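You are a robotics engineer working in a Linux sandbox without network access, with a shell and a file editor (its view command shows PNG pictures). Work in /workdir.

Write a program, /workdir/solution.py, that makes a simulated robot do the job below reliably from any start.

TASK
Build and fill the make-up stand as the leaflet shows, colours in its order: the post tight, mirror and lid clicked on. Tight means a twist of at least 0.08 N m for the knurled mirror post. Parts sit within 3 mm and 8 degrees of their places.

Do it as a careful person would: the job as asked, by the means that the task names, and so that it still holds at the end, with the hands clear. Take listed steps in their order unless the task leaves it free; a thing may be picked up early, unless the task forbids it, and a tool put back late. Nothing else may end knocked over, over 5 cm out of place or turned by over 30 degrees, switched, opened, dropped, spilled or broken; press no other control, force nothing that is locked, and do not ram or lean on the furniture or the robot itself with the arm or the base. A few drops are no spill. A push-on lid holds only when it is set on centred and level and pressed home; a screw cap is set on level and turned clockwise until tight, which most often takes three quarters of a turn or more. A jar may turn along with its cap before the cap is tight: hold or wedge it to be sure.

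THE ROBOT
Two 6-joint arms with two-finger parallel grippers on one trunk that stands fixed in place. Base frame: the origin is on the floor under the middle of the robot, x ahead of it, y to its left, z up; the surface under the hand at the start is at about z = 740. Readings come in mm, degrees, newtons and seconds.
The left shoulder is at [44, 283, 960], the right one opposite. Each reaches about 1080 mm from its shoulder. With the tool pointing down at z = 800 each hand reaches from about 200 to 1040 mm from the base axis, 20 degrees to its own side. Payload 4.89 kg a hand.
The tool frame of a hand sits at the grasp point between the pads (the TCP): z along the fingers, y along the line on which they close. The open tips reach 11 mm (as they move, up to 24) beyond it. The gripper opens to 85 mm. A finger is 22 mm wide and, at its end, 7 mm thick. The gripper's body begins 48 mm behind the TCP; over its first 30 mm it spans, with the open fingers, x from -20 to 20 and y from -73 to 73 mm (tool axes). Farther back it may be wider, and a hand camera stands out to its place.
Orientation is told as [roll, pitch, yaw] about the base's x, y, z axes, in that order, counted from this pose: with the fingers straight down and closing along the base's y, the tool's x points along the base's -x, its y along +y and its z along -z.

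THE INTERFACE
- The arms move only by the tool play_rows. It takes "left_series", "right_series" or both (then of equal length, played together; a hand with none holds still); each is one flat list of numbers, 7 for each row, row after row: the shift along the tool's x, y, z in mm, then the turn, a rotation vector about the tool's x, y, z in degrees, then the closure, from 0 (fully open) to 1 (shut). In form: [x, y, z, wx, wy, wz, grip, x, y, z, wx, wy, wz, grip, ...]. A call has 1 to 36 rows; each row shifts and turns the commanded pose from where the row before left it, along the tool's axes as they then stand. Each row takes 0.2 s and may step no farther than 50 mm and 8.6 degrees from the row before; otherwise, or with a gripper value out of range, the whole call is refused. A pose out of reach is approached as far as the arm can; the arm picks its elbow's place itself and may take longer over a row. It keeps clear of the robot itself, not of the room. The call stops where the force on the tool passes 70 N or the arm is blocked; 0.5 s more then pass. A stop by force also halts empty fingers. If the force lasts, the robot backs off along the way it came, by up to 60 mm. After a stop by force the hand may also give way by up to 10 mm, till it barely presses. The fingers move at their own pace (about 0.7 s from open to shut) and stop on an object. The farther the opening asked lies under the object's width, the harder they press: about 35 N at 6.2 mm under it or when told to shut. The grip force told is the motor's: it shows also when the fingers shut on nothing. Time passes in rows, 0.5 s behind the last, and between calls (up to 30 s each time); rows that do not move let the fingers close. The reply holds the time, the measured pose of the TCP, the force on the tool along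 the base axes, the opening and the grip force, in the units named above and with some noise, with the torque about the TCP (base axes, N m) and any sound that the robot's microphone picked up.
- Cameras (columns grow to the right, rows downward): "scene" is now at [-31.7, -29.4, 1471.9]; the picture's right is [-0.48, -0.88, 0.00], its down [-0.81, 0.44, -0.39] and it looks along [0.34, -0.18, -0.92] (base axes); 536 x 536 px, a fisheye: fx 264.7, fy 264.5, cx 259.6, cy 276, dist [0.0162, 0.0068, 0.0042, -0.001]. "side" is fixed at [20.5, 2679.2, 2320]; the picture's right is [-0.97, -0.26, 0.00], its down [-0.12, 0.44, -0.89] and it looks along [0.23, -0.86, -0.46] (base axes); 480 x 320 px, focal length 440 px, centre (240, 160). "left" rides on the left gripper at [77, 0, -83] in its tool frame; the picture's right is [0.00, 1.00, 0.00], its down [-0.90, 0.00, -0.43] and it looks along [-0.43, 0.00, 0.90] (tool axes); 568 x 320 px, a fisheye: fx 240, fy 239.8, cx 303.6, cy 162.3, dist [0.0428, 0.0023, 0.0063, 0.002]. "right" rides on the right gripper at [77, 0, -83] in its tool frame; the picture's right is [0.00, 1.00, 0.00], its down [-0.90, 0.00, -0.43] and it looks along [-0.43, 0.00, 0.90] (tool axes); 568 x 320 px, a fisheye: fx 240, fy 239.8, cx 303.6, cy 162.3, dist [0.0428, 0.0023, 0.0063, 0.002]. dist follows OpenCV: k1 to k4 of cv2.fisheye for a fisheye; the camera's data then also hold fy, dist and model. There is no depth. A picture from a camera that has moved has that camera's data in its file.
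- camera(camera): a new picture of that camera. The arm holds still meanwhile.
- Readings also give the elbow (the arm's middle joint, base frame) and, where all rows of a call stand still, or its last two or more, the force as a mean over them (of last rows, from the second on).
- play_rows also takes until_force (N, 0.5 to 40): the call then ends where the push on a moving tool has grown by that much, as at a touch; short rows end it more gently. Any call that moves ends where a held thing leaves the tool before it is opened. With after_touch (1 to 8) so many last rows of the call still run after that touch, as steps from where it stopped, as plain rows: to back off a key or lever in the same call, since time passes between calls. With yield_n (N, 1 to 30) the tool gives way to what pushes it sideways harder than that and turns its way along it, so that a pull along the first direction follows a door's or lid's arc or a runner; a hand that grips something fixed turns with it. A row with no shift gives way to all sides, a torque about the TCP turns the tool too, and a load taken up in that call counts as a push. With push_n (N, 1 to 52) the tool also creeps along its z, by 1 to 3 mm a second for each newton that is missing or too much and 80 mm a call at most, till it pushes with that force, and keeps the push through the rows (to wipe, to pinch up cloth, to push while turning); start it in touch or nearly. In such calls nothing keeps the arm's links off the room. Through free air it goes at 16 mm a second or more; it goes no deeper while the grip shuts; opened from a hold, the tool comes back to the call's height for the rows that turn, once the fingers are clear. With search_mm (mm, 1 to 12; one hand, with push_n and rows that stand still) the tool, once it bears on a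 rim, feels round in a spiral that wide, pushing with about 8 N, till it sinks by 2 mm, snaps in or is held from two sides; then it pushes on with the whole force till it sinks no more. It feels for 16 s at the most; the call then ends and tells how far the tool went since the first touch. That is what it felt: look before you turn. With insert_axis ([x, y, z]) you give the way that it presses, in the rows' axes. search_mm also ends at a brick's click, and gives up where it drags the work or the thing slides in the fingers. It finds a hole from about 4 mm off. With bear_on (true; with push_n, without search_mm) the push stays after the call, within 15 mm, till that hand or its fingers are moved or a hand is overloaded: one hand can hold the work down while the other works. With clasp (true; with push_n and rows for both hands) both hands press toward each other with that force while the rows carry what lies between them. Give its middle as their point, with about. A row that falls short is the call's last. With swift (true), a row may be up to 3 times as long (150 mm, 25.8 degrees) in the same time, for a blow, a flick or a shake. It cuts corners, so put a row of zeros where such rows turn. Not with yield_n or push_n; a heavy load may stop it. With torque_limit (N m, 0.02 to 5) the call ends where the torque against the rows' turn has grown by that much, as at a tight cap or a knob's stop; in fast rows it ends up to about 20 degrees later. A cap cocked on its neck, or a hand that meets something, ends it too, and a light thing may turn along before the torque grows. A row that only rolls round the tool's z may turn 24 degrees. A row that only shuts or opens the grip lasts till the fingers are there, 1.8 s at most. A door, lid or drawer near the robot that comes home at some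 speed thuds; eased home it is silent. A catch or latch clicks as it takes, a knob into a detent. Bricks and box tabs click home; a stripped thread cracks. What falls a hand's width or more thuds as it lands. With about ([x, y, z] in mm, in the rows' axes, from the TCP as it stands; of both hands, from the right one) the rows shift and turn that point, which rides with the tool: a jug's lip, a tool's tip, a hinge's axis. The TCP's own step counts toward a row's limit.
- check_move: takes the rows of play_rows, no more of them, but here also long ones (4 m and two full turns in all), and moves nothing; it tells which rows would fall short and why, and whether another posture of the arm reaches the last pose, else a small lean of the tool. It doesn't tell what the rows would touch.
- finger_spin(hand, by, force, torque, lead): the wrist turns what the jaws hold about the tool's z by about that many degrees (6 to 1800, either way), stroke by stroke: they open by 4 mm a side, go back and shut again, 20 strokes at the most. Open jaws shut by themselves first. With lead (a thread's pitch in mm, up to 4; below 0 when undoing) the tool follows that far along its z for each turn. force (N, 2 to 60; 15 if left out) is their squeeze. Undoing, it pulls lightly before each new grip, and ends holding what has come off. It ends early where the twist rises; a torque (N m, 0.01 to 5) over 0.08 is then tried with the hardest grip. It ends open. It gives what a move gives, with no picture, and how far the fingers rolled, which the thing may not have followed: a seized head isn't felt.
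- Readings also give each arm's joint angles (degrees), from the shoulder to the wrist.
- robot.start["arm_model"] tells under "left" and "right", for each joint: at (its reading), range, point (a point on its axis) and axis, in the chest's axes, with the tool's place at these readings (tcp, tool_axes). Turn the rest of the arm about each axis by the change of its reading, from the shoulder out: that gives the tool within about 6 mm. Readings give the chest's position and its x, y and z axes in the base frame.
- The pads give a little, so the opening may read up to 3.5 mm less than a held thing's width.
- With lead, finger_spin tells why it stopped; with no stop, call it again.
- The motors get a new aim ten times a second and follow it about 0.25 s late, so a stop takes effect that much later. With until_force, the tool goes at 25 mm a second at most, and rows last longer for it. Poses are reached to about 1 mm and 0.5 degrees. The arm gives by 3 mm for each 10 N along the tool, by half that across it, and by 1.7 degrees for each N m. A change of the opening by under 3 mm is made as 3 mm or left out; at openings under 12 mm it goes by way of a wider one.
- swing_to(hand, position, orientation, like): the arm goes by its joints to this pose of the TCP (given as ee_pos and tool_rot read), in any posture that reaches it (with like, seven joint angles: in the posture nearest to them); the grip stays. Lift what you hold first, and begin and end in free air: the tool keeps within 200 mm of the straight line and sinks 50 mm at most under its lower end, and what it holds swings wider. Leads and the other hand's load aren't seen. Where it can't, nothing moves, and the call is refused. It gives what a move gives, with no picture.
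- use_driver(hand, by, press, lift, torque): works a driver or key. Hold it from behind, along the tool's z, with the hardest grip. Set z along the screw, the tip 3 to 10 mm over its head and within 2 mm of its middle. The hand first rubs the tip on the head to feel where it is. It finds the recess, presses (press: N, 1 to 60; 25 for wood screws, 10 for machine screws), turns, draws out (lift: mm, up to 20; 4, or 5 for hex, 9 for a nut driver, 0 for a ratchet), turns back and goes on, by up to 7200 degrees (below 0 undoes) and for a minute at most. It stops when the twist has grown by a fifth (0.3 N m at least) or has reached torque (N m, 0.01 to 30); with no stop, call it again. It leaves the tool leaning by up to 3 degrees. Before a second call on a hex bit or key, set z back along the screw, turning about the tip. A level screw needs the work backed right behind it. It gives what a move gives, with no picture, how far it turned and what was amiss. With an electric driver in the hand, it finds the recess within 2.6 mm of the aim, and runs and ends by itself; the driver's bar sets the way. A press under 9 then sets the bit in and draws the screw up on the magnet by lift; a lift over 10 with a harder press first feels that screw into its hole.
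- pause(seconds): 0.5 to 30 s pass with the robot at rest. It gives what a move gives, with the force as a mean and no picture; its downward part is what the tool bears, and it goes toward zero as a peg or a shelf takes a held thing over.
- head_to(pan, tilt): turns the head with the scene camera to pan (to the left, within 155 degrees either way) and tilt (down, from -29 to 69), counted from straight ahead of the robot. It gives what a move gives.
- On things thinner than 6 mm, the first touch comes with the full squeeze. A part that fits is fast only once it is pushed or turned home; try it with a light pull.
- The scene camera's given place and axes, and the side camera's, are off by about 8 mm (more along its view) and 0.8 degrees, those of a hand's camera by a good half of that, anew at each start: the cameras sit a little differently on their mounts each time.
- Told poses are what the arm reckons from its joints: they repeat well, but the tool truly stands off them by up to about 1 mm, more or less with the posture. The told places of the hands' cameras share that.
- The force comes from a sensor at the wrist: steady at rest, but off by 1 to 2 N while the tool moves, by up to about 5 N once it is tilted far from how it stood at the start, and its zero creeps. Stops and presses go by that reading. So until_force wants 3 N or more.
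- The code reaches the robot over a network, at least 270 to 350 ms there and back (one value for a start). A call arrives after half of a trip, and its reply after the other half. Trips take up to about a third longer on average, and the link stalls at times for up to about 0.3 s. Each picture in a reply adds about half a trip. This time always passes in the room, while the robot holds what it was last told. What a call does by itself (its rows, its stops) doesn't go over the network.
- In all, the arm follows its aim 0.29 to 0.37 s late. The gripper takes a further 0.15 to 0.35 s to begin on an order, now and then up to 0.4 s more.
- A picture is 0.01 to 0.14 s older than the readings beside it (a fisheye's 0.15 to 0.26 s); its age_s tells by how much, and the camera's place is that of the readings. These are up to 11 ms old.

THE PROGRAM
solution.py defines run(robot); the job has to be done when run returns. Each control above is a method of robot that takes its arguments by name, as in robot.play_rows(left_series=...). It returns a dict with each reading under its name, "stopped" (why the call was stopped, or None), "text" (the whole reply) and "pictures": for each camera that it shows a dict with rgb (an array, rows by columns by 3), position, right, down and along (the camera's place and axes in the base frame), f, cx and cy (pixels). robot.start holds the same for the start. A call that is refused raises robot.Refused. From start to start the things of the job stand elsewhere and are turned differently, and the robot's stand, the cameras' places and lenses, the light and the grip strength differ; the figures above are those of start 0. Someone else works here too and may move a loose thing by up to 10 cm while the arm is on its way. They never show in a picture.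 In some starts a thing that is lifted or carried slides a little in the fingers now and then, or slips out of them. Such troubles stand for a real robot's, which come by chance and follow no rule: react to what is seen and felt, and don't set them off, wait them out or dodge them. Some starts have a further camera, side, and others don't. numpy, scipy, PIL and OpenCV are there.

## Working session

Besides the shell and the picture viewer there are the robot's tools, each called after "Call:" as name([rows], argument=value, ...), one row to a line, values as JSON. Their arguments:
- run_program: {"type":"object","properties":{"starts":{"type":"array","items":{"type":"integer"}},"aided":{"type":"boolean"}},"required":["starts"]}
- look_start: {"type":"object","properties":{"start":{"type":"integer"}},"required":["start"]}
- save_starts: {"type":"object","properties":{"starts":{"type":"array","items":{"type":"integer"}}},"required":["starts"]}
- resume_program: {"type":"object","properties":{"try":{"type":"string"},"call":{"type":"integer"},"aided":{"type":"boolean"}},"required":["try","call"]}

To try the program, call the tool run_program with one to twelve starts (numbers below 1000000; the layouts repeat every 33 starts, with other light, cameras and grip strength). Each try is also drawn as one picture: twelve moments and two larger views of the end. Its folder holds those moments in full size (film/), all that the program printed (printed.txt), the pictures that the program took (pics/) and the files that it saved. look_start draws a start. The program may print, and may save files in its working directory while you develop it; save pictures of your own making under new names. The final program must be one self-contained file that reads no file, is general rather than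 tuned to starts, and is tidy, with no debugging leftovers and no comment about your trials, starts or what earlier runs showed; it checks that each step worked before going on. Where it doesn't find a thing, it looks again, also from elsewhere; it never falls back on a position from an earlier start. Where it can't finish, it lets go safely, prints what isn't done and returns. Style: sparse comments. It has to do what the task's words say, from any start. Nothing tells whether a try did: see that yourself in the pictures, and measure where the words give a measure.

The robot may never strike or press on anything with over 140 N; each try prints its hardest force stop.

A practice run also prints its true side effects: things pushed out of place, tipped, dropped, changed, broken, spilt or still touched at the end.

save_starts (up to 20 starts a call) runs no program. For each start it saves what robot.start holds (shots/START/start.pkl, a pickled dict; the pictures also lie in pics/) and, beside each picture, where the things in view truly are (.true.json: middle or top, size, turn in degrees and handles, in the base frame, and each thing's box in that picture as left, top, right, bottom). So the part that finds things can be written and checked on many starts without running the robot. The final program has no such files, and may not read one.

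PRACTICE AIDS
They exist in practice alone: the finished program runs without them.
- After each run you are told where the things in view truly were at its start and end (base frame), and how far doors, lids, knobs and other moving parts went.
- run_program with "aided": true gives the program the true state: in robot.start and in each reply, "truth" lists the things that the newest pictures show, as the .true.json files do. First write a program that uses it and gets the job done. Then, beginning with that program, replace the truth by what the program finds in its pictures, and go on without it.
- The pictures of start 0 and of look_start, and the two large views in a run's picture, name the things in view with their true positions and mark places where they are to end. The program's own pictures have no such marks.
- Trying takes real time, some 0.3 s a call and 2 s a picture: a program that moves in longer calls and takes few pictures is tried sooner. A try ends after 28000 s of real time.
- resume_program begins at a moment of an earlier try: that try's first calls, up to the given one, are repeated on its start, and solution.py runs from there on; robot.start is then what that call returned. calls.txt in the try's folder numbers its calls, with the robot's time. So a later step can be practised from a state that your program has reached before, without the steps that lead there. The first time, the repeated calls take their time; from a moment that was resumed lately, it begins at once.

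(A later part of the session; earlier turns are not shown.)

```bash
cd /workdir; cat src/a_geom.py src/b_view.py
```

```text
"""Builds and fills the bamboo make-up stand. Lengths are in mm, angles in degrees, poses are 4x4 matrices."""
import collections
import contextlib
import functools
import itertools

import cv2
import numpy as np
from scipy.ndimage import maximum_filter1d
from scipy.spatial import cKDTree
from scipy.spatial.transform import Rotation

TABLE = 740.0
X, Y, Z = np.eye(3)
DOWN = np.diag([-1.0, 1.0, -1.0])
SIDES = {"left": 1, "right": -1}
RANDOM = np.random.default_rng(0)


np.set_printoptions(precision=2, suppress=True, linewidth=200, legacy="1.25")  #D
def log(*words):  #D
    with open("log.txt", "a") as f: print(*words, file=f)  #D
  #D
  #D
KEPT = []  #D
def keep(view, arm, truth=None):  #D
    import pickle  #D
    KEPT.append(dict(truth=truth, held=arm.held and (arm.held.name, arm.held.taken_from), carriers={a.name: b.name for a, b in arm.world.carrier.items()}, side=arm.side, jpg=cv2.imencode(".jpg", view.raw, [1, 97])[1], told=view.told, mount=view.mount.copy(), tool=view.hand.at, width=arm.width, things={n: t.at for n, t in arm.world.things.items()}, lens=(view.focal, view.middle, view.dist)))  #D
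    with open("looks.pkl", "ab") as f: pickle.dump(KEPT.pop(), f)  #D
    KEPT.append(0); log("  look", len(KEPT) - 1, arm.side, arm.reading["time_s"], view.hand.at[:3, 3])  #D
class Trouble(Exception):
    """A step did not work out; the job looks again and retries."""


class NoWay(Trouble):
    """A pose can't be reached."""


class Moved(Trouble):
    """A thing is not where it was."""


# ---------------------------------------------------------------- geometry

def rot(vector):
    return Rotation.from_rotvec(np.radians(vector)).as_matrix()


def turn_of(matrix):
    return np.degrees(Rotation.from_matrix(matrix).as_rotvec())


def pose(position=(0, 0, 0), axes=np.eye(3)):
    result = np.zeros(np.broadcast_shapes(np.shape(position)[:-1], np.shape(axes)[:-2]) + (4, 4))
    result[..., :3, :3], result[..., :3, 3], result[..., 3, 3] = axes, position, 1
    return result


def apply(frame, points):
    return np.asarray(points, float) @ np.swapaxes(frame[..., :3, :3], -1, -2) + (
        frame[..., None, :3, 3] if frame.ndim > 2 else frame[:3, 3])


def shifted(frame, by):
    return pose(frame[..., :3, 3] + by, frame[..., :3, :3])


def standing(x, y, yaw=0.0, z=TABLE):
    return pose((x, y, z), rot(yaw * Z))


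def yaw_of(frame):
    return np.degrees(np.arctan2(frame[1, 0], frame[0, 0]))


def angle(a, b):
    return np.degrees(np.arccos(np.clip(np.sum(a * b, -1), -1, 1)))


def norm(vectors):
    return np.sqrt(np.einsum("...i,...i", vectors, vectors))


def unit(vectors):
    return vectors / (norm(vectors)[..., None] + 1e-12)


def between(a, b, step, turn_step):
    """Poses that lead evenly from a (left out) to b."""
    shift, turn = b[:3, 3] - a[:3, 3], turn_of(a[:3, :3].T @ b[:3, :3])
    count = int(max(1, np.ceil(norm(shift) / step), np.ceil(norm(turn) / turn_step)))
    share = np.arange(1, count + 1)[:, None] / count
    return pose(a[:3, 3] + share * shift, a[:3, :3] @ rot(share * turn))


def through(start, poses, step, turn_step):
    return np.concatenate([between(a, b, step, turn_step) for a, b in zip([start, *poses], poses)])


inv = np.linalg.inv


# ---------------------------------------------------------------- shapes

# Colours as seen from above, relative to the table top.
PALETTE = {
    "table": (0.9, 0.9, 0.9), "white": (1.0, 0.98, 0.95), "black": (0.15, 0.145, 0.135), "hand": (0.12, 0.12, 0.12),
    "bamboo": (0.87, 0.65, 0.34), "walnut": (0.6, 0.4, 0.2), "ebony": (0.21, 0.095, 0.04), "brass": (0.58, 0.39, 0.08),
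    "teal": (0.34, 0.52, 0.46), "red": (0.64, 0.08, 0.09), "orange": (0.78, 0.32, 0.07), "pink": (0.86, 0.45, 0.57),
    "purple": (0.32, 0.15, 0.44), "glass": (0.75, 0.75, 0.75), "cut": (0, 0, 1)}
COLOURS = list(PALETTE)
TINTS = np.array(list(PALETTE.values()))


def box(colour, x, y, z, round_axis=None, soft=False):
    """Each span is a pair of limits, or a half width about zero. Soft edges don't show in pictures."""
    spans = np.array([(-s, s) if np.isscalar(s) else s for s in (x, y, z)], float)
    radial = np.zeros(3) if round_axis is None else 1 - np.eye(3)[round_axis]
    return COLOURS.index(colour), spans.mean(1), np.abs(np.diff(spans)[:, 0]) / 2, radial, soft


def rod(colour, radius, z, x=0.0, y=0.0):
    return box(colour, (x - radius, x + radius), (y - radius, y + radius), z, 2)


class Shape:
    """Boxes and cylinders, less those of the colour "cut"."""

    def __init__(self, *solids):
        self.solids = solids
        self.colour, self.mid, self.half, self.radial, self.soft = map(np.array, zip(*solids))
        self.cut = self.colour == COLOURS.index("cut")
        self.round = self.radial.any(1)
        self.radius = (self.half * self.radial).max(1)
        self.low, self.high = (self.mid - self.half)[~self.cut].min(0), (self.mid + self.half)[~self.cut].max(0)
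        self.centre, self.size = (self.low + self.high) / 2, norm(self.high - self.low) / 2

    def gaps(self, points):
        local = points[..., None, :] - self.mid
        over = np.abs(local) - self.half
        ring = (norm(local * self.radial) - self.radius)[..., None]
        over = np.where(self.radial > 0, ring, over)
        outside = np.sqrt((np.maximum(over, 0) ** 2 * (1 - self.radial / 2)).sum(-1))
        return outside + np.minimum(over.max(-1), 0)

    def distance(self, points):
        gaps = self.gaps(points)
        return np.maximum(gaps[..., ~self.cut].min(-1), -gaps[..., self.cut].min(-1, initial=1e9))

    def colour_at(self, points):
        return self.colour[~self.cut][self.gaps(points)[..., ~self.cut].argmin(-1)]

    def cast(self, eye, rays):
        """Depth, surface normal and colour where each ray first meets the shape."""
        origin, slope = eye - self.mid, 1 / np.where(np.abs(rays) < 1e-9, 1e-9, rays).T[:, None]
        middle, spread = -origin.T[..., None] * slope, self.half.T[..., None] * np.abs(slope)
        if self.round.any():
            a, b = self.radial @ rays.T ** 2 + 1e-12, origin * self.radial @ rays.T
            square = b * b - a * ((origin ** 2 * self.radial).sum(1) - self.radius ** 2)[:, None]
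            middle = np.where(self.radial.T[..., None], -b / a, middle)
            spread = np.where(self.radial.T[..., None], np.sign(square) * np.sqrt(np.abs(square)) / a, spread)
        enter, leave = middle - spread, middle + spread
        near, far = enter.max(0), leave.min(0)
        depth = np.where(self.cut[:, None], far, near)
        solid = (near < far) & (depth > 0)
        if self.cut.any():
            within = (near[:, None] < depth + 1e-4) & (far[:, None] > depth + 1e-4)
            solid &= within[~self.cut].any(0) & ~within[self.cut].any(0)
        depth = np.where(solid, depth, np.inf)
        ray, first = np.arange(len(rays)), depth.argmin(0)
        depth, cut = depth[first, ray], self.cut[first]
        face = np.where(cut, leave[:, first, ray].argmin(0), enter[:, first, ray].argmax(0))
        axes = np.where(self.radial[first, face][:, None], self.radial[first], np.eye(3)[face])
        normal = unit((origin[first] + rays * np.minimum(depth, 1e4)[:, None]) * axes)
        return depth, np.where(cut[:, None], -normal, normal), self.colour[np.where(cut, 0, first)]

    def edges(self):
        """Points along the sharp edges, and the edges' directions."""
        points, tangents = [], []
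        for mid, half, radial, radius in itertools.compress(zip(self.mid, self.half, self.radial, self.radius), ~self.soft):
            for i in range(3):
                along, u, v = np.roll(np.eye(3), -i, 0)
                if not radius:
                    line = np.arange(0.8 - half[i], half[i] - 0.5, 1.2)[:, None] * along
                    for a, b in itertools.product((-1, 1), repeat=2):
                        points.append(mid + half * (a * u + b * v) + line)
                        tangents.append(np.tile(along, (len(line), 1)))
                elif not radial[i]:
                    phase = np.linspace(0, 2 * np.pi, int(5 * radius), endpoint=False)[:, None]
                    for a in (-1, 1):
                        points.append(mid + a * half * along + radius * (np.cos(phase) * u + np.sin(phase) * v))
                        tangents.append(np.cos(phase) * v - np.sin(phase) * u)
        points, tangents = np.vstack(points), np.vstack(tangents)
        keep = np.abs(self.distance(points)) < 0.05
        return points[keep], tangents[keep]

    def outline(self, eye):
        """The sharp edges and the cylinders' flanks as seen from a point."""
        points, tangents = [self.edges[0]], [self.edges[1]]
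        for i in np.flatnonzero(self.round & ~self.cut):
            along, to_eye, radius = 1 - self.radial[i], (eye - self.mid[i]) * self.radial[i], self.radius[i]
            cosine = radius / max(norm(to_eye), 1e-6)
            if cosine < 0.8:
                line = np.arange(0.8 - self.half[i] @ along, self.half[i] @ along - 0.5, 1.2)[:, None] * along
                for sine in np.sqrt(1 - cosine ** 2) * np.array([-1, 1]):
                    points.append(self.mid[i] + line + radius * (
                        cosine * unit(to_eye) + sine * np.cross(along, unit(to_eye))))
                    tangents.append(np.tile(along, (len(line), 1)))
        return np.vstack(points), np.vstack(tangents)

    def uncut(self):
        return Shape(*itertools.compress(self.solids, ~self.cut))

    @functools.cache
    def skin(self, step):
        """Points about a step apart on the outer faces, with their normals."""
        points, normals = [], []
        for i in np.flatnonzero(~self.cut):
            half, radial = self.half[i], self.radial[i]
            grid = np.stack(np.meshgrid(*[np.linspace(-1, 1, int(np.ceil(2 * h / step)) + 1) for h in half]), -1)
            grid = grid[np.abs(grid).max(-1) == 1]
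            normal = np.trunc(grid)
            if self.round[i]:
                ring = unit(grid * radial) * np.abs(grid * radial).max(1, keepdims=True)
                grid, normal = grid * (1 - radial) + ring, normal * (1 - radial) + ring * (norm(ring) > 0.999)[:, None]
            points.append(self.mid[i] + grid * half)
            normals.append(unit(normal))
        points, normals = np.vstack(points), np.vstack(normals)
        keep = self.distance(points + 0.3 * normals) > 0.1
        keep &= self.distance(points) < 0.05
        return points[keep], normals[keep]


PLATE, FRAME_DEPTH, FRAME_Y, STUD_Y, RING_Y = 14.0, 16.0, -30.0, 50.0, 40.0
COLUMNS, ROWS = (-54, -18, 18, 54), {"polish": FRAME_Y + 18, "lipstick": FRAME_Y - 18}
PLAN, PLAN_SCALE = Shape(box("bamboo", 63.5, (13, 81), (-0.2, 0))), 127 / 280
LEAFLET, CARTON = Shape(box("glass", (-340, 90), (0, 330), (-20, 0))), Shape(box("glass", (0, 150), 700, (0, 200)))
SHAPES = {
    "base": Shape(
        box("bamboo", 140, 75, (0, 12.3)), box("bamboo", 138, 73, (12, PLATE), soft=True),
        box("bamboo", 77, (FRAME_Y - 41, FRAME_Y + 41), (PLATE, 29.7)), box("cut", 70, (FRAME_Y - 34, FRAME_Y + 34), (PLATE, 70)),
        box("cut", 73, (FRAME_Y - 2.5, FRAME_Y + 2.5), (PLATE, 70)),
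        *[box("cut", (x - 2.5, x + 2.5), (FRAME_Y - 37, FRAME_Y + 37), (PLATE, 70)) for x in (-36, 0, 36)],
        *[rod("bamboo", 28.5, (PLATE, 20.3), x, RING_Y) for x in (-108, 108)],
        *[rod("cut", 24.7, (PLATE, 60), x, RING_Y) for x in (-108, 108)], rod("brass", 4, (PLATE, 24), 0, STUD_Y)),
    "rack": Shape(
        box("walnut", 85, 85, (0, 8)), rod("walnut", 5, (8, 19), 55, -30),
        *[box("walnut", (x - 29, x + 29), (y + s * 2.5, y + s * 5.5), (8, 14))
          for x, y in ((0, 65), (-40, 20), (-40, -25), (-40, -68)) for s in (-1, 1)]),
    "long divider": Shape(box("ebony", 72.5, 2, (0, 30)), *[box("cut", (x - 2.5, x + 2.5), 3, (15, 31)) for x in (-36, 0, 36)]),
    "short divider": Shape(box("ebony", 36.5, 2, (0, 30)), box("cut", 2.5, 3, (-1, 15))),
    "post": Shape(rod("brass", 16, (0, 12)), rod("brass", 8.3, (12, 61)), rod("brass", 5, (61, 73))),
    "mirror": Shape(rod("brass", 9, (0, 19)), box("brass", 45, 5.7, (17, 107), 1), box("glass", 42, 5.8, (20, 104), 1, True)),
    "cup": Shape(rod("black", 23.9, (0, 85)), rod("cut", 22, (3, 120))),
    "pot": Shape(rod("teal", 24, (0, 55)), rod("cut", 22.3, (3, 90))),
    "lid": Shape(rod("bamboo", 21, (0, 5.5)), rod("bamboo", 24.2, (5.5, 10)), rod("bamboo", 8.7, (10, 24.8)))}
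HUES = ("red", "orange", "pink", "purple")
for hue in HUES:
    SHAPES[hue + " polish"] = Shape(rod(hue, 13.9, (0, 33.3)), rod(hue, 8.2, (33.3, 39)), rod("white", 8, (39, 71.5)),
                                    rod(hue, 5.6, (71.5, 72)))
    SHAPES[hue + " lipstick"] = Shape(rod("brass", 10.3, (0, 24.8)), rod(hue, 10.35, (24.8, 71)))


def tip_reach(width):
    """How far the finger tips stand beyond the TCP."""
    return np.sqrt(57 ** 2 - (width / 2 - 5.9) ** 2) - 32.7


@functools.cache
def hand_shape(width):
    tip, pad = tip_reach(width), width / 2
    solids = [box("hand", 20, 36, (-78, -48)), rod("hand", 40, (-140, -78)), box("hand", (40, 98), 22, (-112, -88))]
    for s in (-1, 1):
        solids += [box("hand", 11, (s * pad, s * (pad + 7)), (tip - 42, tip)),
                   box("hand", 9, (s * (pad + 7), s * (pad + 12)), (tip - 42, tip - 9)),
                   box("hand", 14, (s * (pad + 1), s * (pad + 32)), (tip - 58, tip - 40))]
        for share in (0.25, 0.6):
            inner, outer, z = pad + share * (8 - pad), pad + 38 + share * (32 - pad), tip - 52 - share * (tip + 32)
            solids.append(box("hand", 19, (s * inner, s * outer), (z - 10, z + 10)))
    return Shape(*solids)


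class Thing:
    def __init__(self, name, shape, at=None):
        self.name, self.shape, self.at = name, shape, at
        self.last_seen = self.taken_from = None

    def lose(self):
        self.last_seen, self.at = self.centre, None

    @property
    def centre(self):
        return apply(self.at, self.shape.centre)

    def distance(self, points):
        return self.shape.distance(apply(inv(self.at), points))


def cast(things, eye, rays):
    """Depth, normal, colour and thing number of what each ray meets; the table is number -1."""
    depth = np.where(rays[:, 2] < -1e-3, (TABLE - eye[2]) / np.minimum(rays[:, 2], -1e-3), 1e4)
    normal, colour, owner = np.tile(Z, (len(rays), 1)), np.zeros(len(rays), int), np.full(len(rays), -1)
    for i, thing in enumerate(things):
        to_centre, axes = thing.centre - eye, thing.at[:3, :3]
        near = np.flatnonzero(to_centre @ to_centre - np.maximum(rays @ to_centre, 0) ** 2 < thing.shape.size ** 2)
        if len(near):
            hit, facing, tint = thing.shape.cast((eye - thing.at[:3, 3]) @ axes, rays[near] @ axes)
            first = hit < depth[near]
            near = near[first]
            depth[near], normal[near], colour[near], owner[near] = hit[first], facing[first] @ axes.T, tint[first], i
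    return depth, normal, colour, owner


def clearance(points, radii, things, cap=25.0, table_factor=1):
    """For each set of points, its least distance from the table and the things."""
    least = np.minimum(table_factor * ((points[..., 2] - radii).min(-1) - TABLE), cap)
    sets, radii = np.repeat(np.arange(len(points)), len(radii)), np.tile(radii, len(points))
    points = points.reshape(-1, 3)
    for thing in things:
        half = np.abs(thing.at[:3, :3]) @ (thing.shape.high - thing.shape.low) / 2 + cap
        near = np.flatnonzero(np.abs(points[:, 1] - thing.centre[1]) < half[1] + radii)
        near = near[(np.abs(points[near] - thing.centre) < half + radii[near, None]).all(1)]
        for chunk in np.array_split(near, len(near) // 20000 + 1):
            np.minimum.at(least, sets[chunk], thing.distance(points[chunk]) - radii[chunk])
    return least


# ---------------------------------------------------------------- pictures

class View:
    """One picture of a hand camera. The mount is that camera's correction, shared by all its views."""

    def __init__(self, picture, mount, tool, width):
        left, _, right = np.linalg.svd(np.array([picture[k] for k in ("right", "down", "along")], float).T)
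        self.told, self.mount = pose(picture["position"], left @ right), mount
        self.focal = np.array([picture["f"], picture.get("fy", picture["f"])])
        self.middle, self.dist = np.array([picture["cx"], picture["cy"]]), picture["dist"]
        self.hand = Thing("hand", hand_shape(round(width)), tool)
        self.raw = np.asarray(picture["rgb"])
        self.limit = np.array(self.raw.shape[1::-1]) - 1

    @property
    def camera(self):
        return self.told @ self.mount

    @property
    def eye(self):
        return self.camera[:3, 3]

    def bend(self, theta):
        square, k = theta * theta, self.dist
        return 1 + square * (k[0] + square * (k[1] + square * (k[2] + square * k[3])))

    def project(self, points, camera=None):
        camera = self.camera if camera is None else camera
        local = (points - camera[:3, 3]) @ camera[:3, :3]
        across = np.hypot(local[..., 0], local[..., 1]) + 1e-9
        theta = np.minimum(np.arctan2(across, local[..., 2]), 1.6)
        return self.middle + self.focal * local[..., :2] * (theta * self.bend(theta) / across)[..., None]

    def rays(self, pixels):
        flat = (pixels - self.middle) / self.focal
        theta = bent = norm(flat)
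        for _ in range(5):
            theta = bent / self.bend(theta)
        return np.concatenate([unit(flat) * np.sin(theta)[..., None], np.cos(theta)[..., None]], -1) @ self.camera[:3, :3].T

    def inside(self, pixels, margin=3):
        return ((pixels > margin) & (pixels < self.limit - margin)).all(-1) & (
            norm((pixels - self.middle) / self.focal) < 1.15)

    def grid(self, step):
        return np.stack(np.meshgrid(*[np.arange(0.0, n + 1, step) for n in self.limit]), -1)

    def image(self):
        """The picture divided by the table's colour."""
        pixels = self.grid(4).reshape(-1, 2)
        rays = self.rays(pixels)
        spots = self.eye + rays * ((TABLE - self.eye[2]) / np.minimum(rays[:, 2], -1e-3))[:, None]
        values = self.raw[::4, ::4].reshape(-1, 3).astype(np.float32)
        plain = (np.ptp(values, axis=1) < 0.22 * values.max(1)) & (values.min(1) > 60) & self.inside(pixels)
        on_table = plain & (np.abs(spots[:, 0] - 820) < 240) & (np.abs(spots[:, 1]) < 600)
        white = np.median(values[on_table if on_table.sum() > 100 else plain], 0) if plain.any() else 170
        return (self.raw / white).astype(np.float32)

    def likeness(self):
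        """For each colour and pixel, from 0 to 255: how well it suits, shaded or not, next to the best."""
        def traits(rgb):
            return -np.diff(np.log(rgb + 0.05)), np.log(rgb.max(-1) + 0.15)
        (chroma, light), (chromas, lights) = traits(self.image), traits(TINTS.astype(np.float32))
        depth = norm(chromas)
        heading = np.arctan2(chromas[:, 1], chromas[:, 0])
        along = (chroma @ [np.cos(heading), np.sin(heading)] - depth) / (0.07 + 0.22 * depth)
        across = chroma @ [-np.sin(heading), np.cos(heading)] / (0.06 + 0.05 * depth)
        lighter = (light[..., None] - lights) / 0.3
        misfit = np.moveaxis(along ** 2 + across ** 2 + (lighter - 0.7 * np.clip(lighter, -2.5, 0)) ** 2, -1, 0).copy()
        misfit[COLOURS.index("glass")] = least = np.minimum(misfit.min(0), 12)
        return (255 * np.exp((least - misfit) / 5)).astype(np.uint8)

    def hidden(self):
        grid = self.grid(3)
        owner = cast([self.hand], self.eye, self.rays(grid.reshape(-1, 2)))[3].reshape(grid.shape[:2])
        mask = ((owner == 0) | ~self.inside(grid)).astype(np.uint8)
        return cv2.dilate(cv2.resize(mask, self.raw.shape[1::-1]), np.ones((3, 3))) > 0

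    def sample(self, pixels):
        grid = pixels.astype(np.float32).reshape(len(pixels), -1, 2)
        values = cv2.remap(self.image, grid, None, cv2.INTER_CUBIC, borderMode=cv2.BORDER_REPLICATE)
        return values.reshape(pixels.shape[:-1] + (3,))


CONTRAST = np.array([[0.25, 0.25, 0.2], [1.2, -1.2, 0], [0, 1, -1]]).T


def match_edges(view, thing, scene, reach):
    """Finds the thing's edges in a picture, up to reach pixels from where they are expected.

    Gives the points on the thing, the edges' normals in the picture, by how much they miss, how clearly they show,
    and the clarity at every half pixel across them."""
    eye, scene = view.eye, scene + [view.hand]
    points, tangents = thing.shape.outline(apply(inv(thing.at), eye))
    stride = max(1, int(norm(thing.centre - eye) * len(points) ** 0.5 / 2500))
    points, tangents = apply(thing.at, points[::stride]), tangents[::stride] @ thing.at[:3, :3].T
    pixels = view.project(points)
    along = view.project(points + tangents) - pixels
    keep = view.inside(pixels) & (norm(along) * norm(points - eye) > 0.3 * view.focal[0])
    keep[keep] = cast(scene, eye, unit(points[keep] - eye))[0] > norm(points[keep] - eye) - 1.5
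    points, pixels, along = points[keep], pixels[keep], unit(along[keep])
    across = along[:, ::-1] * [1, -1]
    sides = view.rays(pixels + np.array([-0.8, 0.8, -2.5, 2.5])[:, None, None] * across)
    depth, normal, colour, owner = (a.reshape(4, len(points), *a.shape[1:]) for a in cast(scene, eye, sides.reshape(-1, 3)))
    behind = depth[:2] > depth[1::-1] + 6
    shade = (0.72 + 0.28 * normal[:2, :, 2]) * np.where(behind & (colour[0] == colour[1]), 0.8, 1)
    expected = np.diff(TINTS[colour[:2]] * shade[..., None], axis=0)[0] @ CONTRAST
    nook = (colour[0] == colour[1]) & ~behind.any(0) & (depth[:2].mean(0) < norm(points - eye))
    keep = (norm(expected) > 0.035) & (owner != len(scene) - 1).all(0) & ~nook
    points, pixels, along, across, expected = (a[keep] for a in (points, pixels, along, across, expected))
    if not len(points):
        return points, across, np.zeros(0), np.zeros(0), np.zeros((0, 4 * reach + 1))
    steps = np.arange(-reach - 1.5, reach + 1.6, 0.5)
    lines = pixels[:, None] + steps[:, None] * across[:, None]
    profile = sum(view.sample(lines + k * along[:, None]) for k in (-1, 0, 1)) @ CONTRAST / 3
    slope = ((profile[:, 4:] - profile[:, :-4]) * unit(expected)[:, None]).sum(-1)
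    before, middle, after, steps = slope[:, :-2], slope[:, 1:-1], slope[:, 2:], steps[3:-3]
    clarity = np.clip(middle / (0.02 + 0.35 * norm(expected))[:, None], 0, 1.5) * (middle >= np.maximum(before, after))
    best = np.arange(len(points)), (clarity * np.exp(-(steps / reach) ** 2)).argmax(1)
    offset = steps[best[1]] + 0.25 * (after - before)[best] / np.maximum((2 * middle - before - after)[best], 1e-3)
    return points, across, np.clip(offset, -reach, reach), np.minimum(clarity[best], 1), np.minimum(clarity, 1)


def edge_slopes(view, points, across, frame):
    """How far the edges move in the picture for shifts along, and turns about, the frame's axes."""
    rate = ((view.project(points[:, None] + 0.1 * np.eye(3)) - view.project(points)[:, None]) * across[:, None]).sum(-1) / 0.1
    return np.hstack([rate @ frame[:3, :3], np.radians(np.cross(points - frame[:3, 3], rate)) @ frame[:3, :3]])


def twist(frame, change):
    """The motion that shifts and turns by the six numbers of change along the frame's axes."""
    return frame @ pose(change[:3], rot(change[3:])) @ inv(frame)


FLAT = (30, 30, 0.001, 0.001, 0.001, 20)
FREE = (10, 10, 10, 15, 15, 15)
SETTLED = (2, 2, 1.5, 2, 2, 2)
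IN_HAND = (0.4, 1.5, 0.5, 0.3, 0.3, 0.5)


def fit(views, scene, groups, reaches=(5, 3, 2), mounts=()):
    """Moves each group (things, frame, slack along the frame's six axes), and the mounts, onto the pictures' edges."""
    slack = np.concatenate([group[2] for group in groups] + [(8, 8, 12, 1, 1, 1)] * len(mounts))
    total = np.zeros(len(slack))
    for reach in reaches:
        slopes, misses, weights = [], [], []
        for view, (i, (things, frame, _)) in itertools.product(views, enumerate(groups)):
            for thing in things:
                points, across, miss, clarity, _ = match_edges(view, thing, scene, reach)
                slope = np.zeros((len(points), len(slack)))
                for j, axes, sign in [(i, frame, 1)] + [
                        (len(groups) + k, view.camera, -1) for k, mount in enumerate(mounts) if mount is view.mount]:
                    slope[:, 6 * j:6 * j + 6] = sign * edge_slopes(view, points, across, axes)
                slopes.append(slope)
                misses.append(miss)
                weights.append(clarity ** 2)
        slope, miss, weight = np.vstack(slopes), np.concatenate(misses), np.concatenate(weights)
        change = np.zeros(len(slack))
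        for scale in reach * np.array([1, 0.6, 0.4, 0.3, 0.25, 0.25]):
            heavy = slope.T * (0.3 * weight / (1 + ((miss - slope @ change) / scale) ** 2) ** 2)
            change = np.linalg.solve(heavy @ slope + np.diag(slack ** -2.0), heavy @ miss - total / slack ** 2)
        total += change
        for (things, frame, _), part in zip(groups, change.reshape(-1, 6)):
            for thing in things:
                thing.at = twist(frame, part) @ thing.at
        for mount, part in zip(mounts, change.reshape(-1, 6)[len(groups):]):
            mount[:] = mount @ twist(np.eye(4), part)


def best_nudge(view, scene, things):
    """Of all small moves over the table, the one that lays most of the things' edges on edges of the picture."""
    frame, span = pose(things[0].centre), np.arange(-14, 15)
    changes = np.stack(np.meshgrid(span, span, 0, 0, 0, 0.4 * span * (not is_round(things[0]))), -1).reshape(-1, 6)
    changes, votes = np.unique(changes, axis=0), 0
    for thing in things:
        points, across, _, _, clarity = (a[::2] for a in match_edges(view, thing, scene, 36))
        index = np.rint(2 * edge_slopes(view, points, across, frame) @ changes.T).clip(-72, 72).astype(np.int16) + 72
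        votes = votes + np.take_along_axis(maximum_filter1d(clarity, 5), index, 1).sum(0)
    return twist(frame, changes[np.argmax(votes)])


def support(views, scene, things):
    """The share of the things' edges that the pictures show where they are expected."""
    seen = []
    for view, thing in itertools.product(views, things):
        _, _, miss, clarity, _ = match_edges(view, thing, scene, 2)
        seen.append(clarity * np.exp(-(miss / 1.3) ** 2))
    seen = np.concatenate(seen)
    return seen.sum() / (len(seen) + 5)
```

```bash
cd /workdir; cat src/c_find.py
```

```text
# ---------------------------------------------------------------- finding things

# The tilts in which each kind of thing comes to rest; the first is that in which it is laid out.
RESTS = {"base": (0,), "rack": (0,), "divider": (0, 90, -90, 180), "post": (98, 0), "mirror": (0, 87, -87),
         "cup": (0, 90, 180), "pot": (0, 90, 180), "lid": (0, 180, 135), "polish": (0, 90), "lipstick": (0, 90, 180)}


def kind(thing):
    return thing.name.split()[-1]


def is_round(thing):
    return kind(thing) not in ("base", "rack", "divider", "mirror")


def unrolled(thing, at):
    """The same pose of a round thing, with its x axis level."""
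    return at @ pose(axes=rot((np.degrees(np.arctan2(at[2, 1], at[2, 0])) - 90) * Z)) if is_round(thing) else at


def nearest_rest(thing, at):
    """The tilt of rest that is nearest to a pose, and the pose turned to it about the thing's middle."""
    at = unrolled(thing, at)
    tilt = min(RESTS[kind(thing)], key=lambda tilt: angle(rot(tilt * X)[2], at[2, :3]))
    up = at[:3, :3] @ rot(tilt * X)[2]
    axes = rot(unit(np.cross(up, Z)) * angle(up, Z)) @ at[:3, :3]
    return tilt, pose(apply(at, thing.shape.centre) - axes @ thing.shape.centre, axes)


def mismatch(thing, a, b):
    """How far apart two poses of a thing are, and by what angle."""
    turn = angle(a[:3, 2], b[:3, 2])
    if not is_round(thing):
        turn = max(turn, 90 - abs(90 - angle(a[:3, 0], b[:3, 0])))
    return norm(apply(a, thing.shape.centre) - apply(b, thing.shape.centre)), turn


class Floor:
    """Heights of the table and of what stands on it."""
    CORNER, CELL = np.array([400, -800]), 2

    def __init__(self, things):
        self.heights = np.full((450, 800), TABLE)
        for thing in things:
            points = apply(thing.at, thing.shape.skin(1.5)[0])
            points = points[points[:, 2] < TABLE + 102]
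            np.maximum.at(self.heights, self.cells(points), points[:, 2])
        self.heights = cv2.erode(self.heights, np.ones((2, 2)))

    def cells(self, points):
        index = np.clip((points[..., :2] - self.CORNER) // self.CELL, 0, np.array(self.heights.shape) - 1).astype(int)
        return index[..., 0], index[..., 1]

    def settle(self, points, poses):
        points = apply(poses, points)
        return shifted(poses, (self.heights[self.cells(points)] - points[..., 2]).max(-1)[..., None] * Z)


class Table:
    """The part of the table top on which things can stand."""
    BACK = 1110

    def __init__(self, views):
        xs, ys = np.arange(400, 950, 5.0), np.arange(-900, 900, 5.0)
        cells = np.stack(np.meshgrid(xs, ys, TABLE, indexing="ij"), -1)[:, :, 0]
        votes, count = np.zeros(cells.shape[:2]), np.full(cells.shape[:2], 0.01)
        for view in views:
            pixels = view.project(cells)
            u, v = np.moveaxis(np.clip(np.rint(pixels), 0, view.limit).astype(int), -1, 0)
            rgb = view.sample(pixels)
            votes += (np.ptp(rgb, axis=-1) < 0.07) * np.minimum(rgb.min(-1), 1) ** 2 * ~view.hidden[v, u]
            count += ~view.hidden[v, u]

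        def rise(profile):
            return np.convolve(np.pad(profile, 8, "edge"), np.repeat([1, -1], 8), "valid")[:-1]
        plain = votes / count
        self.front = xs[rise(plain[:, np.abs(ys) < 450].mean(1))[:60].argmax()]
        across = rise(plain[xs > self.front + 20].mean(0))
        self.right, self.left = ys[(across * (ys < -400)).argmax()], ys[(across * (ys > 400)).argmin()]

    def margin(self, points):
        x, y = points[..., 0], points[..., 1]
        return np.min([x - self.front, self.BACK - x, y - self.right, self.left - y], 0)


@functools.cache
def probes(shape):
    """Points on a shape and points just clear of it, and for a set of viewing directions how much each one tells."""
    points, normals = shape.uncut.skin(1.5)
    inner, outer = RANDOM.choice(len(points), (2, 160))
    halo = points[outer] + (3 + shape.size / 15) * normals[outer]
    directions, shares, rims = unit(RANDOM.normal(size=(300, 3))), [], []
    for direction in directions:
        eye = shape.centre + 300 * direction
        depths = [shape.uncut.cast(eye, unit(spots - eye))[0] for spots in (points[inner], halo, (halo + points[outer]) / 2)]
        shares.append(np.maximum(normals[inner] @ direction, 0) * (depths[0] > norm(points[inner] - eye) - 1))
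        rim = np.isinf(depths[1:]).all(0)
        rims.append(rim * shares[-1].sum() / (rim.sum() + 5))
    return points[inner], halo, directions, np.array(shares), np.array(rims)


class Evidence:
    """Judges poses of a shape by where the pictures show its colours and the known things don't account for them."""

    def __init__(self, shape, views, others):
        self.shape, self.views = shape, views
        self.points, self.halo, self.directions, self.shares, self.rims = probes(shape)
        self.colours, self.layer = np.unique(shape.colour_at(self.points), return_inverse=True)
        self.votes, self.depths = zip(*[self.weigh(view, others) for view in views])

    def weigh(self, view, others):
        """Per colour, how each pixel speaks for it, from -1 to 1; and how far off the known things are."""
        grid = view.grid(3)
        depth, _, colour, _ = cast(others, view.eye, view.rays(grid.reshape(-1, 2)))
        depth, colour = (cv2.resize(a.reshape(grid.shape[:2]).astype(np.float32), None, fx=3, fy=3, interpolation=0)[
            :view.limit[1] + 1, :view.limit[0] + 1] for a in (depth, colour))
        known = np.max([cv2.dilate((colour == c).astype(np.uint8), np.ones((5, 5))) * view.likeness[int(c)]
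                        for c in np.unique(colour)], 0)
        votes = np.clip((view.likeness[self.colours] - np.maximum(known, 135).astype(np.float32)) / 120, -1, 1) * ~view.hidden
        return np.concatenate([votes, -np.maximum(votes.max(0), 0)[None]]), cv2.dilate(depth, np.ones((3, 3)))

    def centres(self, poses):
        return apply(poses, self.shape.centre[None])[:, 0]

    def score(self, poses, n=160):
        total, weight = np.zeros(len(poses)), np.full(len(poses), n / 40)
        inner, outer = apply(poses, self.points[:n]), apply(poses, self.halo[:n])
        for view, votes, depth in zip(self.views, self.votes, self.depths):
            side = (((view.eye - self.centres(poses))[:, None] @ poses[:, :3, :3])[:, 0] @ self.directions.T).argmax(1)
            for places, layer, share in ((inner, self.layer, self.shares[side, :n]), (outer, [-1] * n, self.rims[side, :n])):
                i, j = np.nonzero(share)
                u, v = np.clip(np.rint(view.project(places[i, j])), 0, view.limit).astype(int).T
                clear = (depth[v, u] > norm(places[i, j] - view.eye) - 5) | (places is outer)
                total += np.bincount(i, votes[np.take(layer, j), v, u] * share[i, j] * clear, len(poses))
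                weight += np.bincount(i, share[i, j] * (1 - 0.85 * view.hidden[v, u]), len(poses)) * (places is inner)
        return total / weight

    def distinct(self, poses, scores, count):
        found = []
        for i in np.argsort(-scores)[:300]:
            spread = apply(poses[i], self.points)
            if len(found) < count and all(self.shape.uncut.distance(apply(inv(at), spread)).max() > 4 for _, at in found):
                found.append((scores[i], poses[i]))
        return found


def search(evidence, floor, tilts, allowed, tumbled):
    """Likely poses of a thing that rests on the floor, judged by colour alone."""
    shape, seeds = evidence.shape, []
    feet = shape.uncut.skin(shape.size / 7)[0]

    def score(poses, n=160):
        return evidence.score(poses, n) - ~allowed(evidence.centres(poses), 10)

    def leaders(poses, scores, number):
        order = np.argsort(-scores)[:4 * number]
        centres = evidence.centres(poses[order])
        rivals = np.tril(norm(centres[:, None] - centres) < shape.size, -1).sum(1)
        return order[np.argsort(0.25 * rivals / number - scores[order])[:number]]

    for view, votes in zip(evidence.views, evidence.votes):
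        c, v, u = np.nonzero([cv2.blur(vote, (3, 3)) > 0.25 for vote in votes[:-1]])
        rays = view.rays(np.c_[u, v])
        spots = view.eye + rays * ((TABLE + 20 - view.eye[2]) / np.minimum(rays[:, 2], -1e-3))[:, None]
        keep = allowed(spots, 40) & (TINTS[evidence.colours[c]].min(1) < 0.7)
        if not keep.any():
            continue
        _, cell, crowd = np.unique(spots[keep, :2] // (2 * shape.size), axis=0, return_inverse=True, return_counts=True)
        chance = np.minimum(crowd, 30)[cell] / crowd[cell]
        pick = RANDOM.choice(np.flatnonzero(keep), (9000 if tumbled else 2400) // len(evidence.views), p=chance / chance.sum())
        anchors = evidence.points[(RANDOM.random((len(pick), len(evidence.layer))) * (evidence.layer == c[pick, None])).argmax(1)]
        axes = rot(RANDOM.uniform(0, 360, (len(pick), 1)) * Z) @ rot(RANDOM.choice(tilts, (len(pick), 1)) * X)
        axes = axes @ rot(RANDOM.normal(0, 25, (len(pick), 3)) * RANDOM.integers(0, 1 + tumbled, (len(pick), 1)))
        poses, offsets = pose((0, 0, 0), axes), (axes @ anchors[..., None])[..., 0]
        for _ in range(2 + tumbled):
            height = floor.settle(feet, poses)[:, 2, 3] + offsets[:, 2]
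            poses = pose(view.eye + rays[pick] * ((height - view.eye[2]) / rays[pick, 2])[:, None] - offsets, axes)
        seeds.append(floor.settle(feet, poses))
    if not seeds:
        return []
    poses = np.concatenate(seeds)
    poses = poses[leaders(poses, score(poses, 40), len(poses) // 12)]
    scores = score(poses)
    for size, keep in zip(np.geomspace(1, 0.15, 11), np.array([40, 30, 20, 20, 12, 12, 12, 8, 8, 8, 8]) * (1 + 4 * tumbled)):
        best = leaders(poses, scores, keep)
        poses, scores = poses[best], scores[best]
        tries = np.repeat(poses, 5, 0)
        tipping = 0.6 * tumbled * RANDOM.integers(0, 2, (len(tries), 1)) * (X + Y)
        axes = rot(RANDOM.normal(0, 18 * size, (len(tries), 3)) * (tipping + Z)) @ tries[:, :3, :3]
        moves = RANDOM.normal(0, size * (4 + shape.size / 12), (len(tries), 3))
        tries = floor.settle(feet, pose(evidence.centres(tries) + moves - axes @ shape.centre, axes))
        gains = score(tries).reshape(-1, 5)
        better = gains.max(1) > scores
        poses[better] = tries.reshape(-1, 5, 4, 4)[np.arange(len(poses)), gains.argmax(1)][better]
        scores = np.maximum(scores, gains.max(1))
    return evidence.distinct(poses, scores, 4 + 2 * tumbled)


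RACK_PLACES = {"long divider": standing(0, 65, 0, 8), "first short divider": standing(-40, 20, 0, 8),
               "second short divider": standing(-40, -25, 0, 8), "third short divider": standing(-40, -68, 0, 8),
               "mirror": standing(55, -30, 90, 8)}


class World:
    """What is known of the things. A thing that sits in the rack or the base moves with it."""

    def __init__(self):
        self.table, self.fixtures = None, []
        names = [name for name in SHAPES if name != "short divider"] + [n for n in RACK_PLACES if "short" in n]
        self.things = {name: Thing(name, SHAPES["short divider" if "short" in name else name]) for name in names}
        self.base, self.rack = self.things["base"], self.things["rack"]
        self.carrier = {self.things[name]: self.rack for name in RACK_PLACES}

    def scene(self, *without):
        return [thing for thing in self.things.values() if thing.at is not None and thing not in without]

    def group(self, thing):
        return [thing] + [rider for rider, carrier in self.carrier.items() if carrier is thing]

    def put(self, thing, at):
        for rider in self.group(thing)[1:]:
            rider.at = at @ (RACK_PLACES[rider.name] if rider.at is None else inv(thing.at) @ rider.at)
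        thing.at = at

    def freedom(self, thing, slack=FLAT):
        return self.group(thing), pose(thing.centre), slack

    def refine(self, thing, views, slack=FLAT, reaches=(6, 4, 2, 2)):
        fit(views, self.scene(), [self.freedom(thing, slack)], reaches)
        return support(views, self.scene(), self.group(thing))

    def evidence(self, thing, views):
        return Evidence(thing.shape, views, self.scene(*self.group(thing)) + self.fixtures)

    def colour_score(self, thing, views):
        return self.evidence(thing, views).score(thing.at[None])[0]

    def check_mouth(self, thing, views):
        """Turns the idea of the cup or the pot end for end if its dark inside shows at the other end."""
        if kind(thing) not in ("cup", "pot"):
            return
        points, normals = thing.shape.uncut.skin(4)
        ends, verdict = np.rint(normals[:, 2]) * (norm(points[:, :2]) < 18), 0
        for view in views:
            places, rays = apply(thing.at, points), unit(apply(thing.at, points) - view.eye)
            facing = -(rays * (normals @ thing.at[:3, :3].T)).sum(1)
            seen = (facing > 0.3) & view.inside(view.project(places))
            seen &= cast(self.scene(thing) + [view.hand], view.eye, rays)[0] > norm(places - view.eye)
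            light = view.sample(view.project(places)).max(1) + 0.02
            end, wall = seen & (ends != 0), seen & (normals[:, 2] == 0)
            if end.sum() > 25 and wall.sum() > 10:
                ratio = np.percentile(light[end], 20) / np.median(light[wall])
                verdict += (facing * ends)[end].mean() * np.clip(ratio - 0.58, -0.4, 0.4)
                log("  mouth", ends[end].mean(), round(facing[end].mean(), 2), round(ratio, 2))  #D
        if verdict > 0.05:
            thing.at = thing.at @ pose(2 * thing.shape.centre, rot(180 * X))

    def locate(self, thing, views, near=None, tumbled=False, guesses=()):
        """Searches the pictures for a thing and gives how well its best pose suits them, from 0 to 1."""
        def allowed(places, slack):
            return (self.table.margin(places) > -slack) & (near is None or norm(places[:, :2] - near[0][:2]) < near[1] + slack)

        def rate(at, slack, bonus=0.0):
            self.put(thing, at)
            edges = self.refine(thing, views, slack, (12, 8, 5, 3, 2) if thing in (self.base, self.rack) else (6, 4, 2, 2))
            colours = evidence.score(thing.at[None])[0]
            bonus -= tumbled * 0.03 * np.clip(abs(clearance(apply(thing.at, skin)[None], 0 * skin[:, 0], others)[0]) - 1, 0, 8)
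            log("   rate", round(edges, 2), round(colours, 2), round(bonus, 2), thing.centre.round(), round(angle(thing.at[:3, 2], Z)))  #D
            rated.append((edges * np.clip(0.6 + 2 * colours, 0, 1) + 0.3 * colours + bonus, thing.at))

        before, rated, tilts = thing.at, [], RESTS[kind(thing)]
        if not tumbled:
            tilts = tilts[:1] if before is None else [nearest_rest(thing, before)[0]]
        others, skin = self.scene(*self.group(thing)), thing.shape.skin(2)[0]
        evidence, floor = self.evidence(thing, views), Floor(others if tumbled else [])
        found = search(evidence, floor, tilts, allowed, tumbled)
        found = [at for score, at in found if score > 0.6 * found[0][0] > 0]
        if thing in (self.base, self.rack):
            found = [at @ pose(axes=rot(turn * Z)) for i, at in enumerate(found)
                     if all(norm(at[:3, 3] - other[:3, 3]) > 60 for other in found[:i])
                     for turn in range(0, 360, 90 if thing is self.rack else 180)]
        for at in found:
            rate(at, FREE if tumbled else FLAT)
            if tumbled:
                level = floor.settle(skin, nearest_rest(thing, thing.at)[1][None])[0]
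                if np.all(np.less(mismatch(thing, level, thing.at), (6, 15))):
                    rate(level, FLAT, 0.08)
        for at in guesses:
            rate(at, SETTLED, 0.08)
        rating, at = max(rated, key=lambda pair: pair[0], default=(0, before))
        if at is not None:
            self.put(thing, unrolled(thing, at))
        if tumbled:
            self.check_mouth(thing, views)
        log("locate", thing.name, round(rating, 2), None if at is None else (thing.centre.round(), round(angle(thing.at[:3, 2], Z))))  #D
        return rating

    def locate_in_hand(self, thing, view):
        """Finds how a held thing has slid and swung between the pads."""
        tool, before, rated = view.hand.at, thing.at, []
        pads = tool @ pose(12 * Z)
        if kind(thing) == "divider":
            return fit([view], self.scene(), [([thing], pads, (0.1, 1.5, 0.1, 0.1, 0.1, 0.3))], (3, 2))
        sinking = [unit(down * (1, 0, 1)) for down in (-pads[2, :3], -(thing.taken_from @ inv(before) @ pads)[2, :3])]
        slide, way, swing = (a.ravel() for a in np.meshgrid(np.arange(-9, 31, 1.5), (0, 1), np.arange(-75, 76, 3)))
        poses = pads @ pose(slide[:, None] * np.array(sinking)[way], rot(swing[:, None] * Y)) @ inv(pads) @ before
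        evidence, doubt = self.evidence(thing, [view]), 0.002 * (np.abs(slide) + np.abs(swing)) + 0.04 * (swing != 0) + 0.06 * (slide < 0)
        scores = evidence.score(poses) - doubt
        chosen = [*np.flatnonzero((swing == 0) & (way == 0) & (slide % 3 == 0)), *np.argsort(-scores)[:30:3]]
        for i in chosen:
            thing.at = poses[i]
            fit([view], self.scene(), [([thing], pads, IN_HAND)], (3, 2))
            edges = support([view], self.scene(), [thing])
            rated.append((edges + 0.2 * scores[i] - doubt[i] + 0.05 * (slide[i] == swing[i] == 0), thing.at, i))
        _, thing.at, i = max(rated, key=lambda entry: entry[0])
        log("  in hand", round(_, 2), "slide", slide[i], "swing", swing[i], "unslid", round(rated[3][0], 2), round(scores[i], 2), (inv(pads) @ thing.at @ inv(before) @ pads)[:3, 3], turn_of((inv(pads) @ thing.at @ inv(before) @ pads)[:3, :3]))  #D

    def calibrate(self, views, reaches):
        mounts = list({id(view.mount): view.mount for view in views}.values())
        fit(views, self.scene(), [self.freedom(t) for t in self.scene(*self.carrier)], reaches, mounts)

    def read_leaflet(self, views):
        """Reads the colour order of both rows off the leaflet's plan, and notes where the leaflet stands."""
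        places = np.stack(np.meshgrid(np.arange(930, 1200, 6), np.arange(-500, 400, 6), TABLE), -1).reshape(-1, 3)
        poses = pose(places, rot(-90 * Z) @ rot(60 * X))
        marks = [(x, y, 0) for x in (-56, -30, 0, 30, 56) for y in (20, 47, 74)]
        marks += [(x, y, 0) for x in (-70, 70) for y in (25, 47, 70)] + [(x, y, 0) for x in (-40, 0, 40) for y in (6, 88)]
        marks, brown, count = apply(poses, marks), 0, 0.5
        for view in views:
            u, v = np.moveaxis(np.clip(np.rint(view.project(marks)), 0, view.limit).astype(int), -1, 0)
            count = count + ~view.hidden[v, u]
            brown = brown + np.clip(view.image[..., 0] - view.image[..., 2], 0, 0.3)[v, u] * ~view.hidden[v, u]
        contrast = (brown / count) @ np.repeat([1 / 15, -1 / 12], [15, 12])
        plan, orders = Thing("plan", PLAN, poses[contrast.argmax()]), {}
        fit(views, self.scene() + [plan], [([plan], pose(plan.centre), (20, 20, 2, 0.1, 1, 5))], (6, 4, 2, 2))
        log("leaflet", contrast.max(), plan.at[:3, 3].round(), round(yaw_of(plan.at)), support(views, self.scene() + [plan], [plan]))  #D
        for row, y in ROWS.items():
            spots = apply(plan.at, [(PLAN_SCALE * x, 47 + PLAN_SCALE * y, 0) for x in COLUMNS])
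            seen = np.log([view.sample(view.project(spots)).clip(0) + 0.1 for view in views])
            misfit = {order: (seen - np.log(np.array([PALETTE[hue] for hue in order]) + 0.1)).std(1).mean(1).min()
                      for order in itertools.permutations(HUES)}
            orders[row] = min(misfit, key=misfit.get)
            log("leaflet", row, orders[row], np.sort(list(misfit.values()))[:2].round(2))  #D
            if misfit[orders[row]] > 0.25:
                raise Trouble("the leaflet can't be read")
        self.fixtures = [Thing("leaflet", LEAFLET, plan.at), Thing("carton", CARTON, standing(Table.BACK + 5, 0))]
        return orders
```

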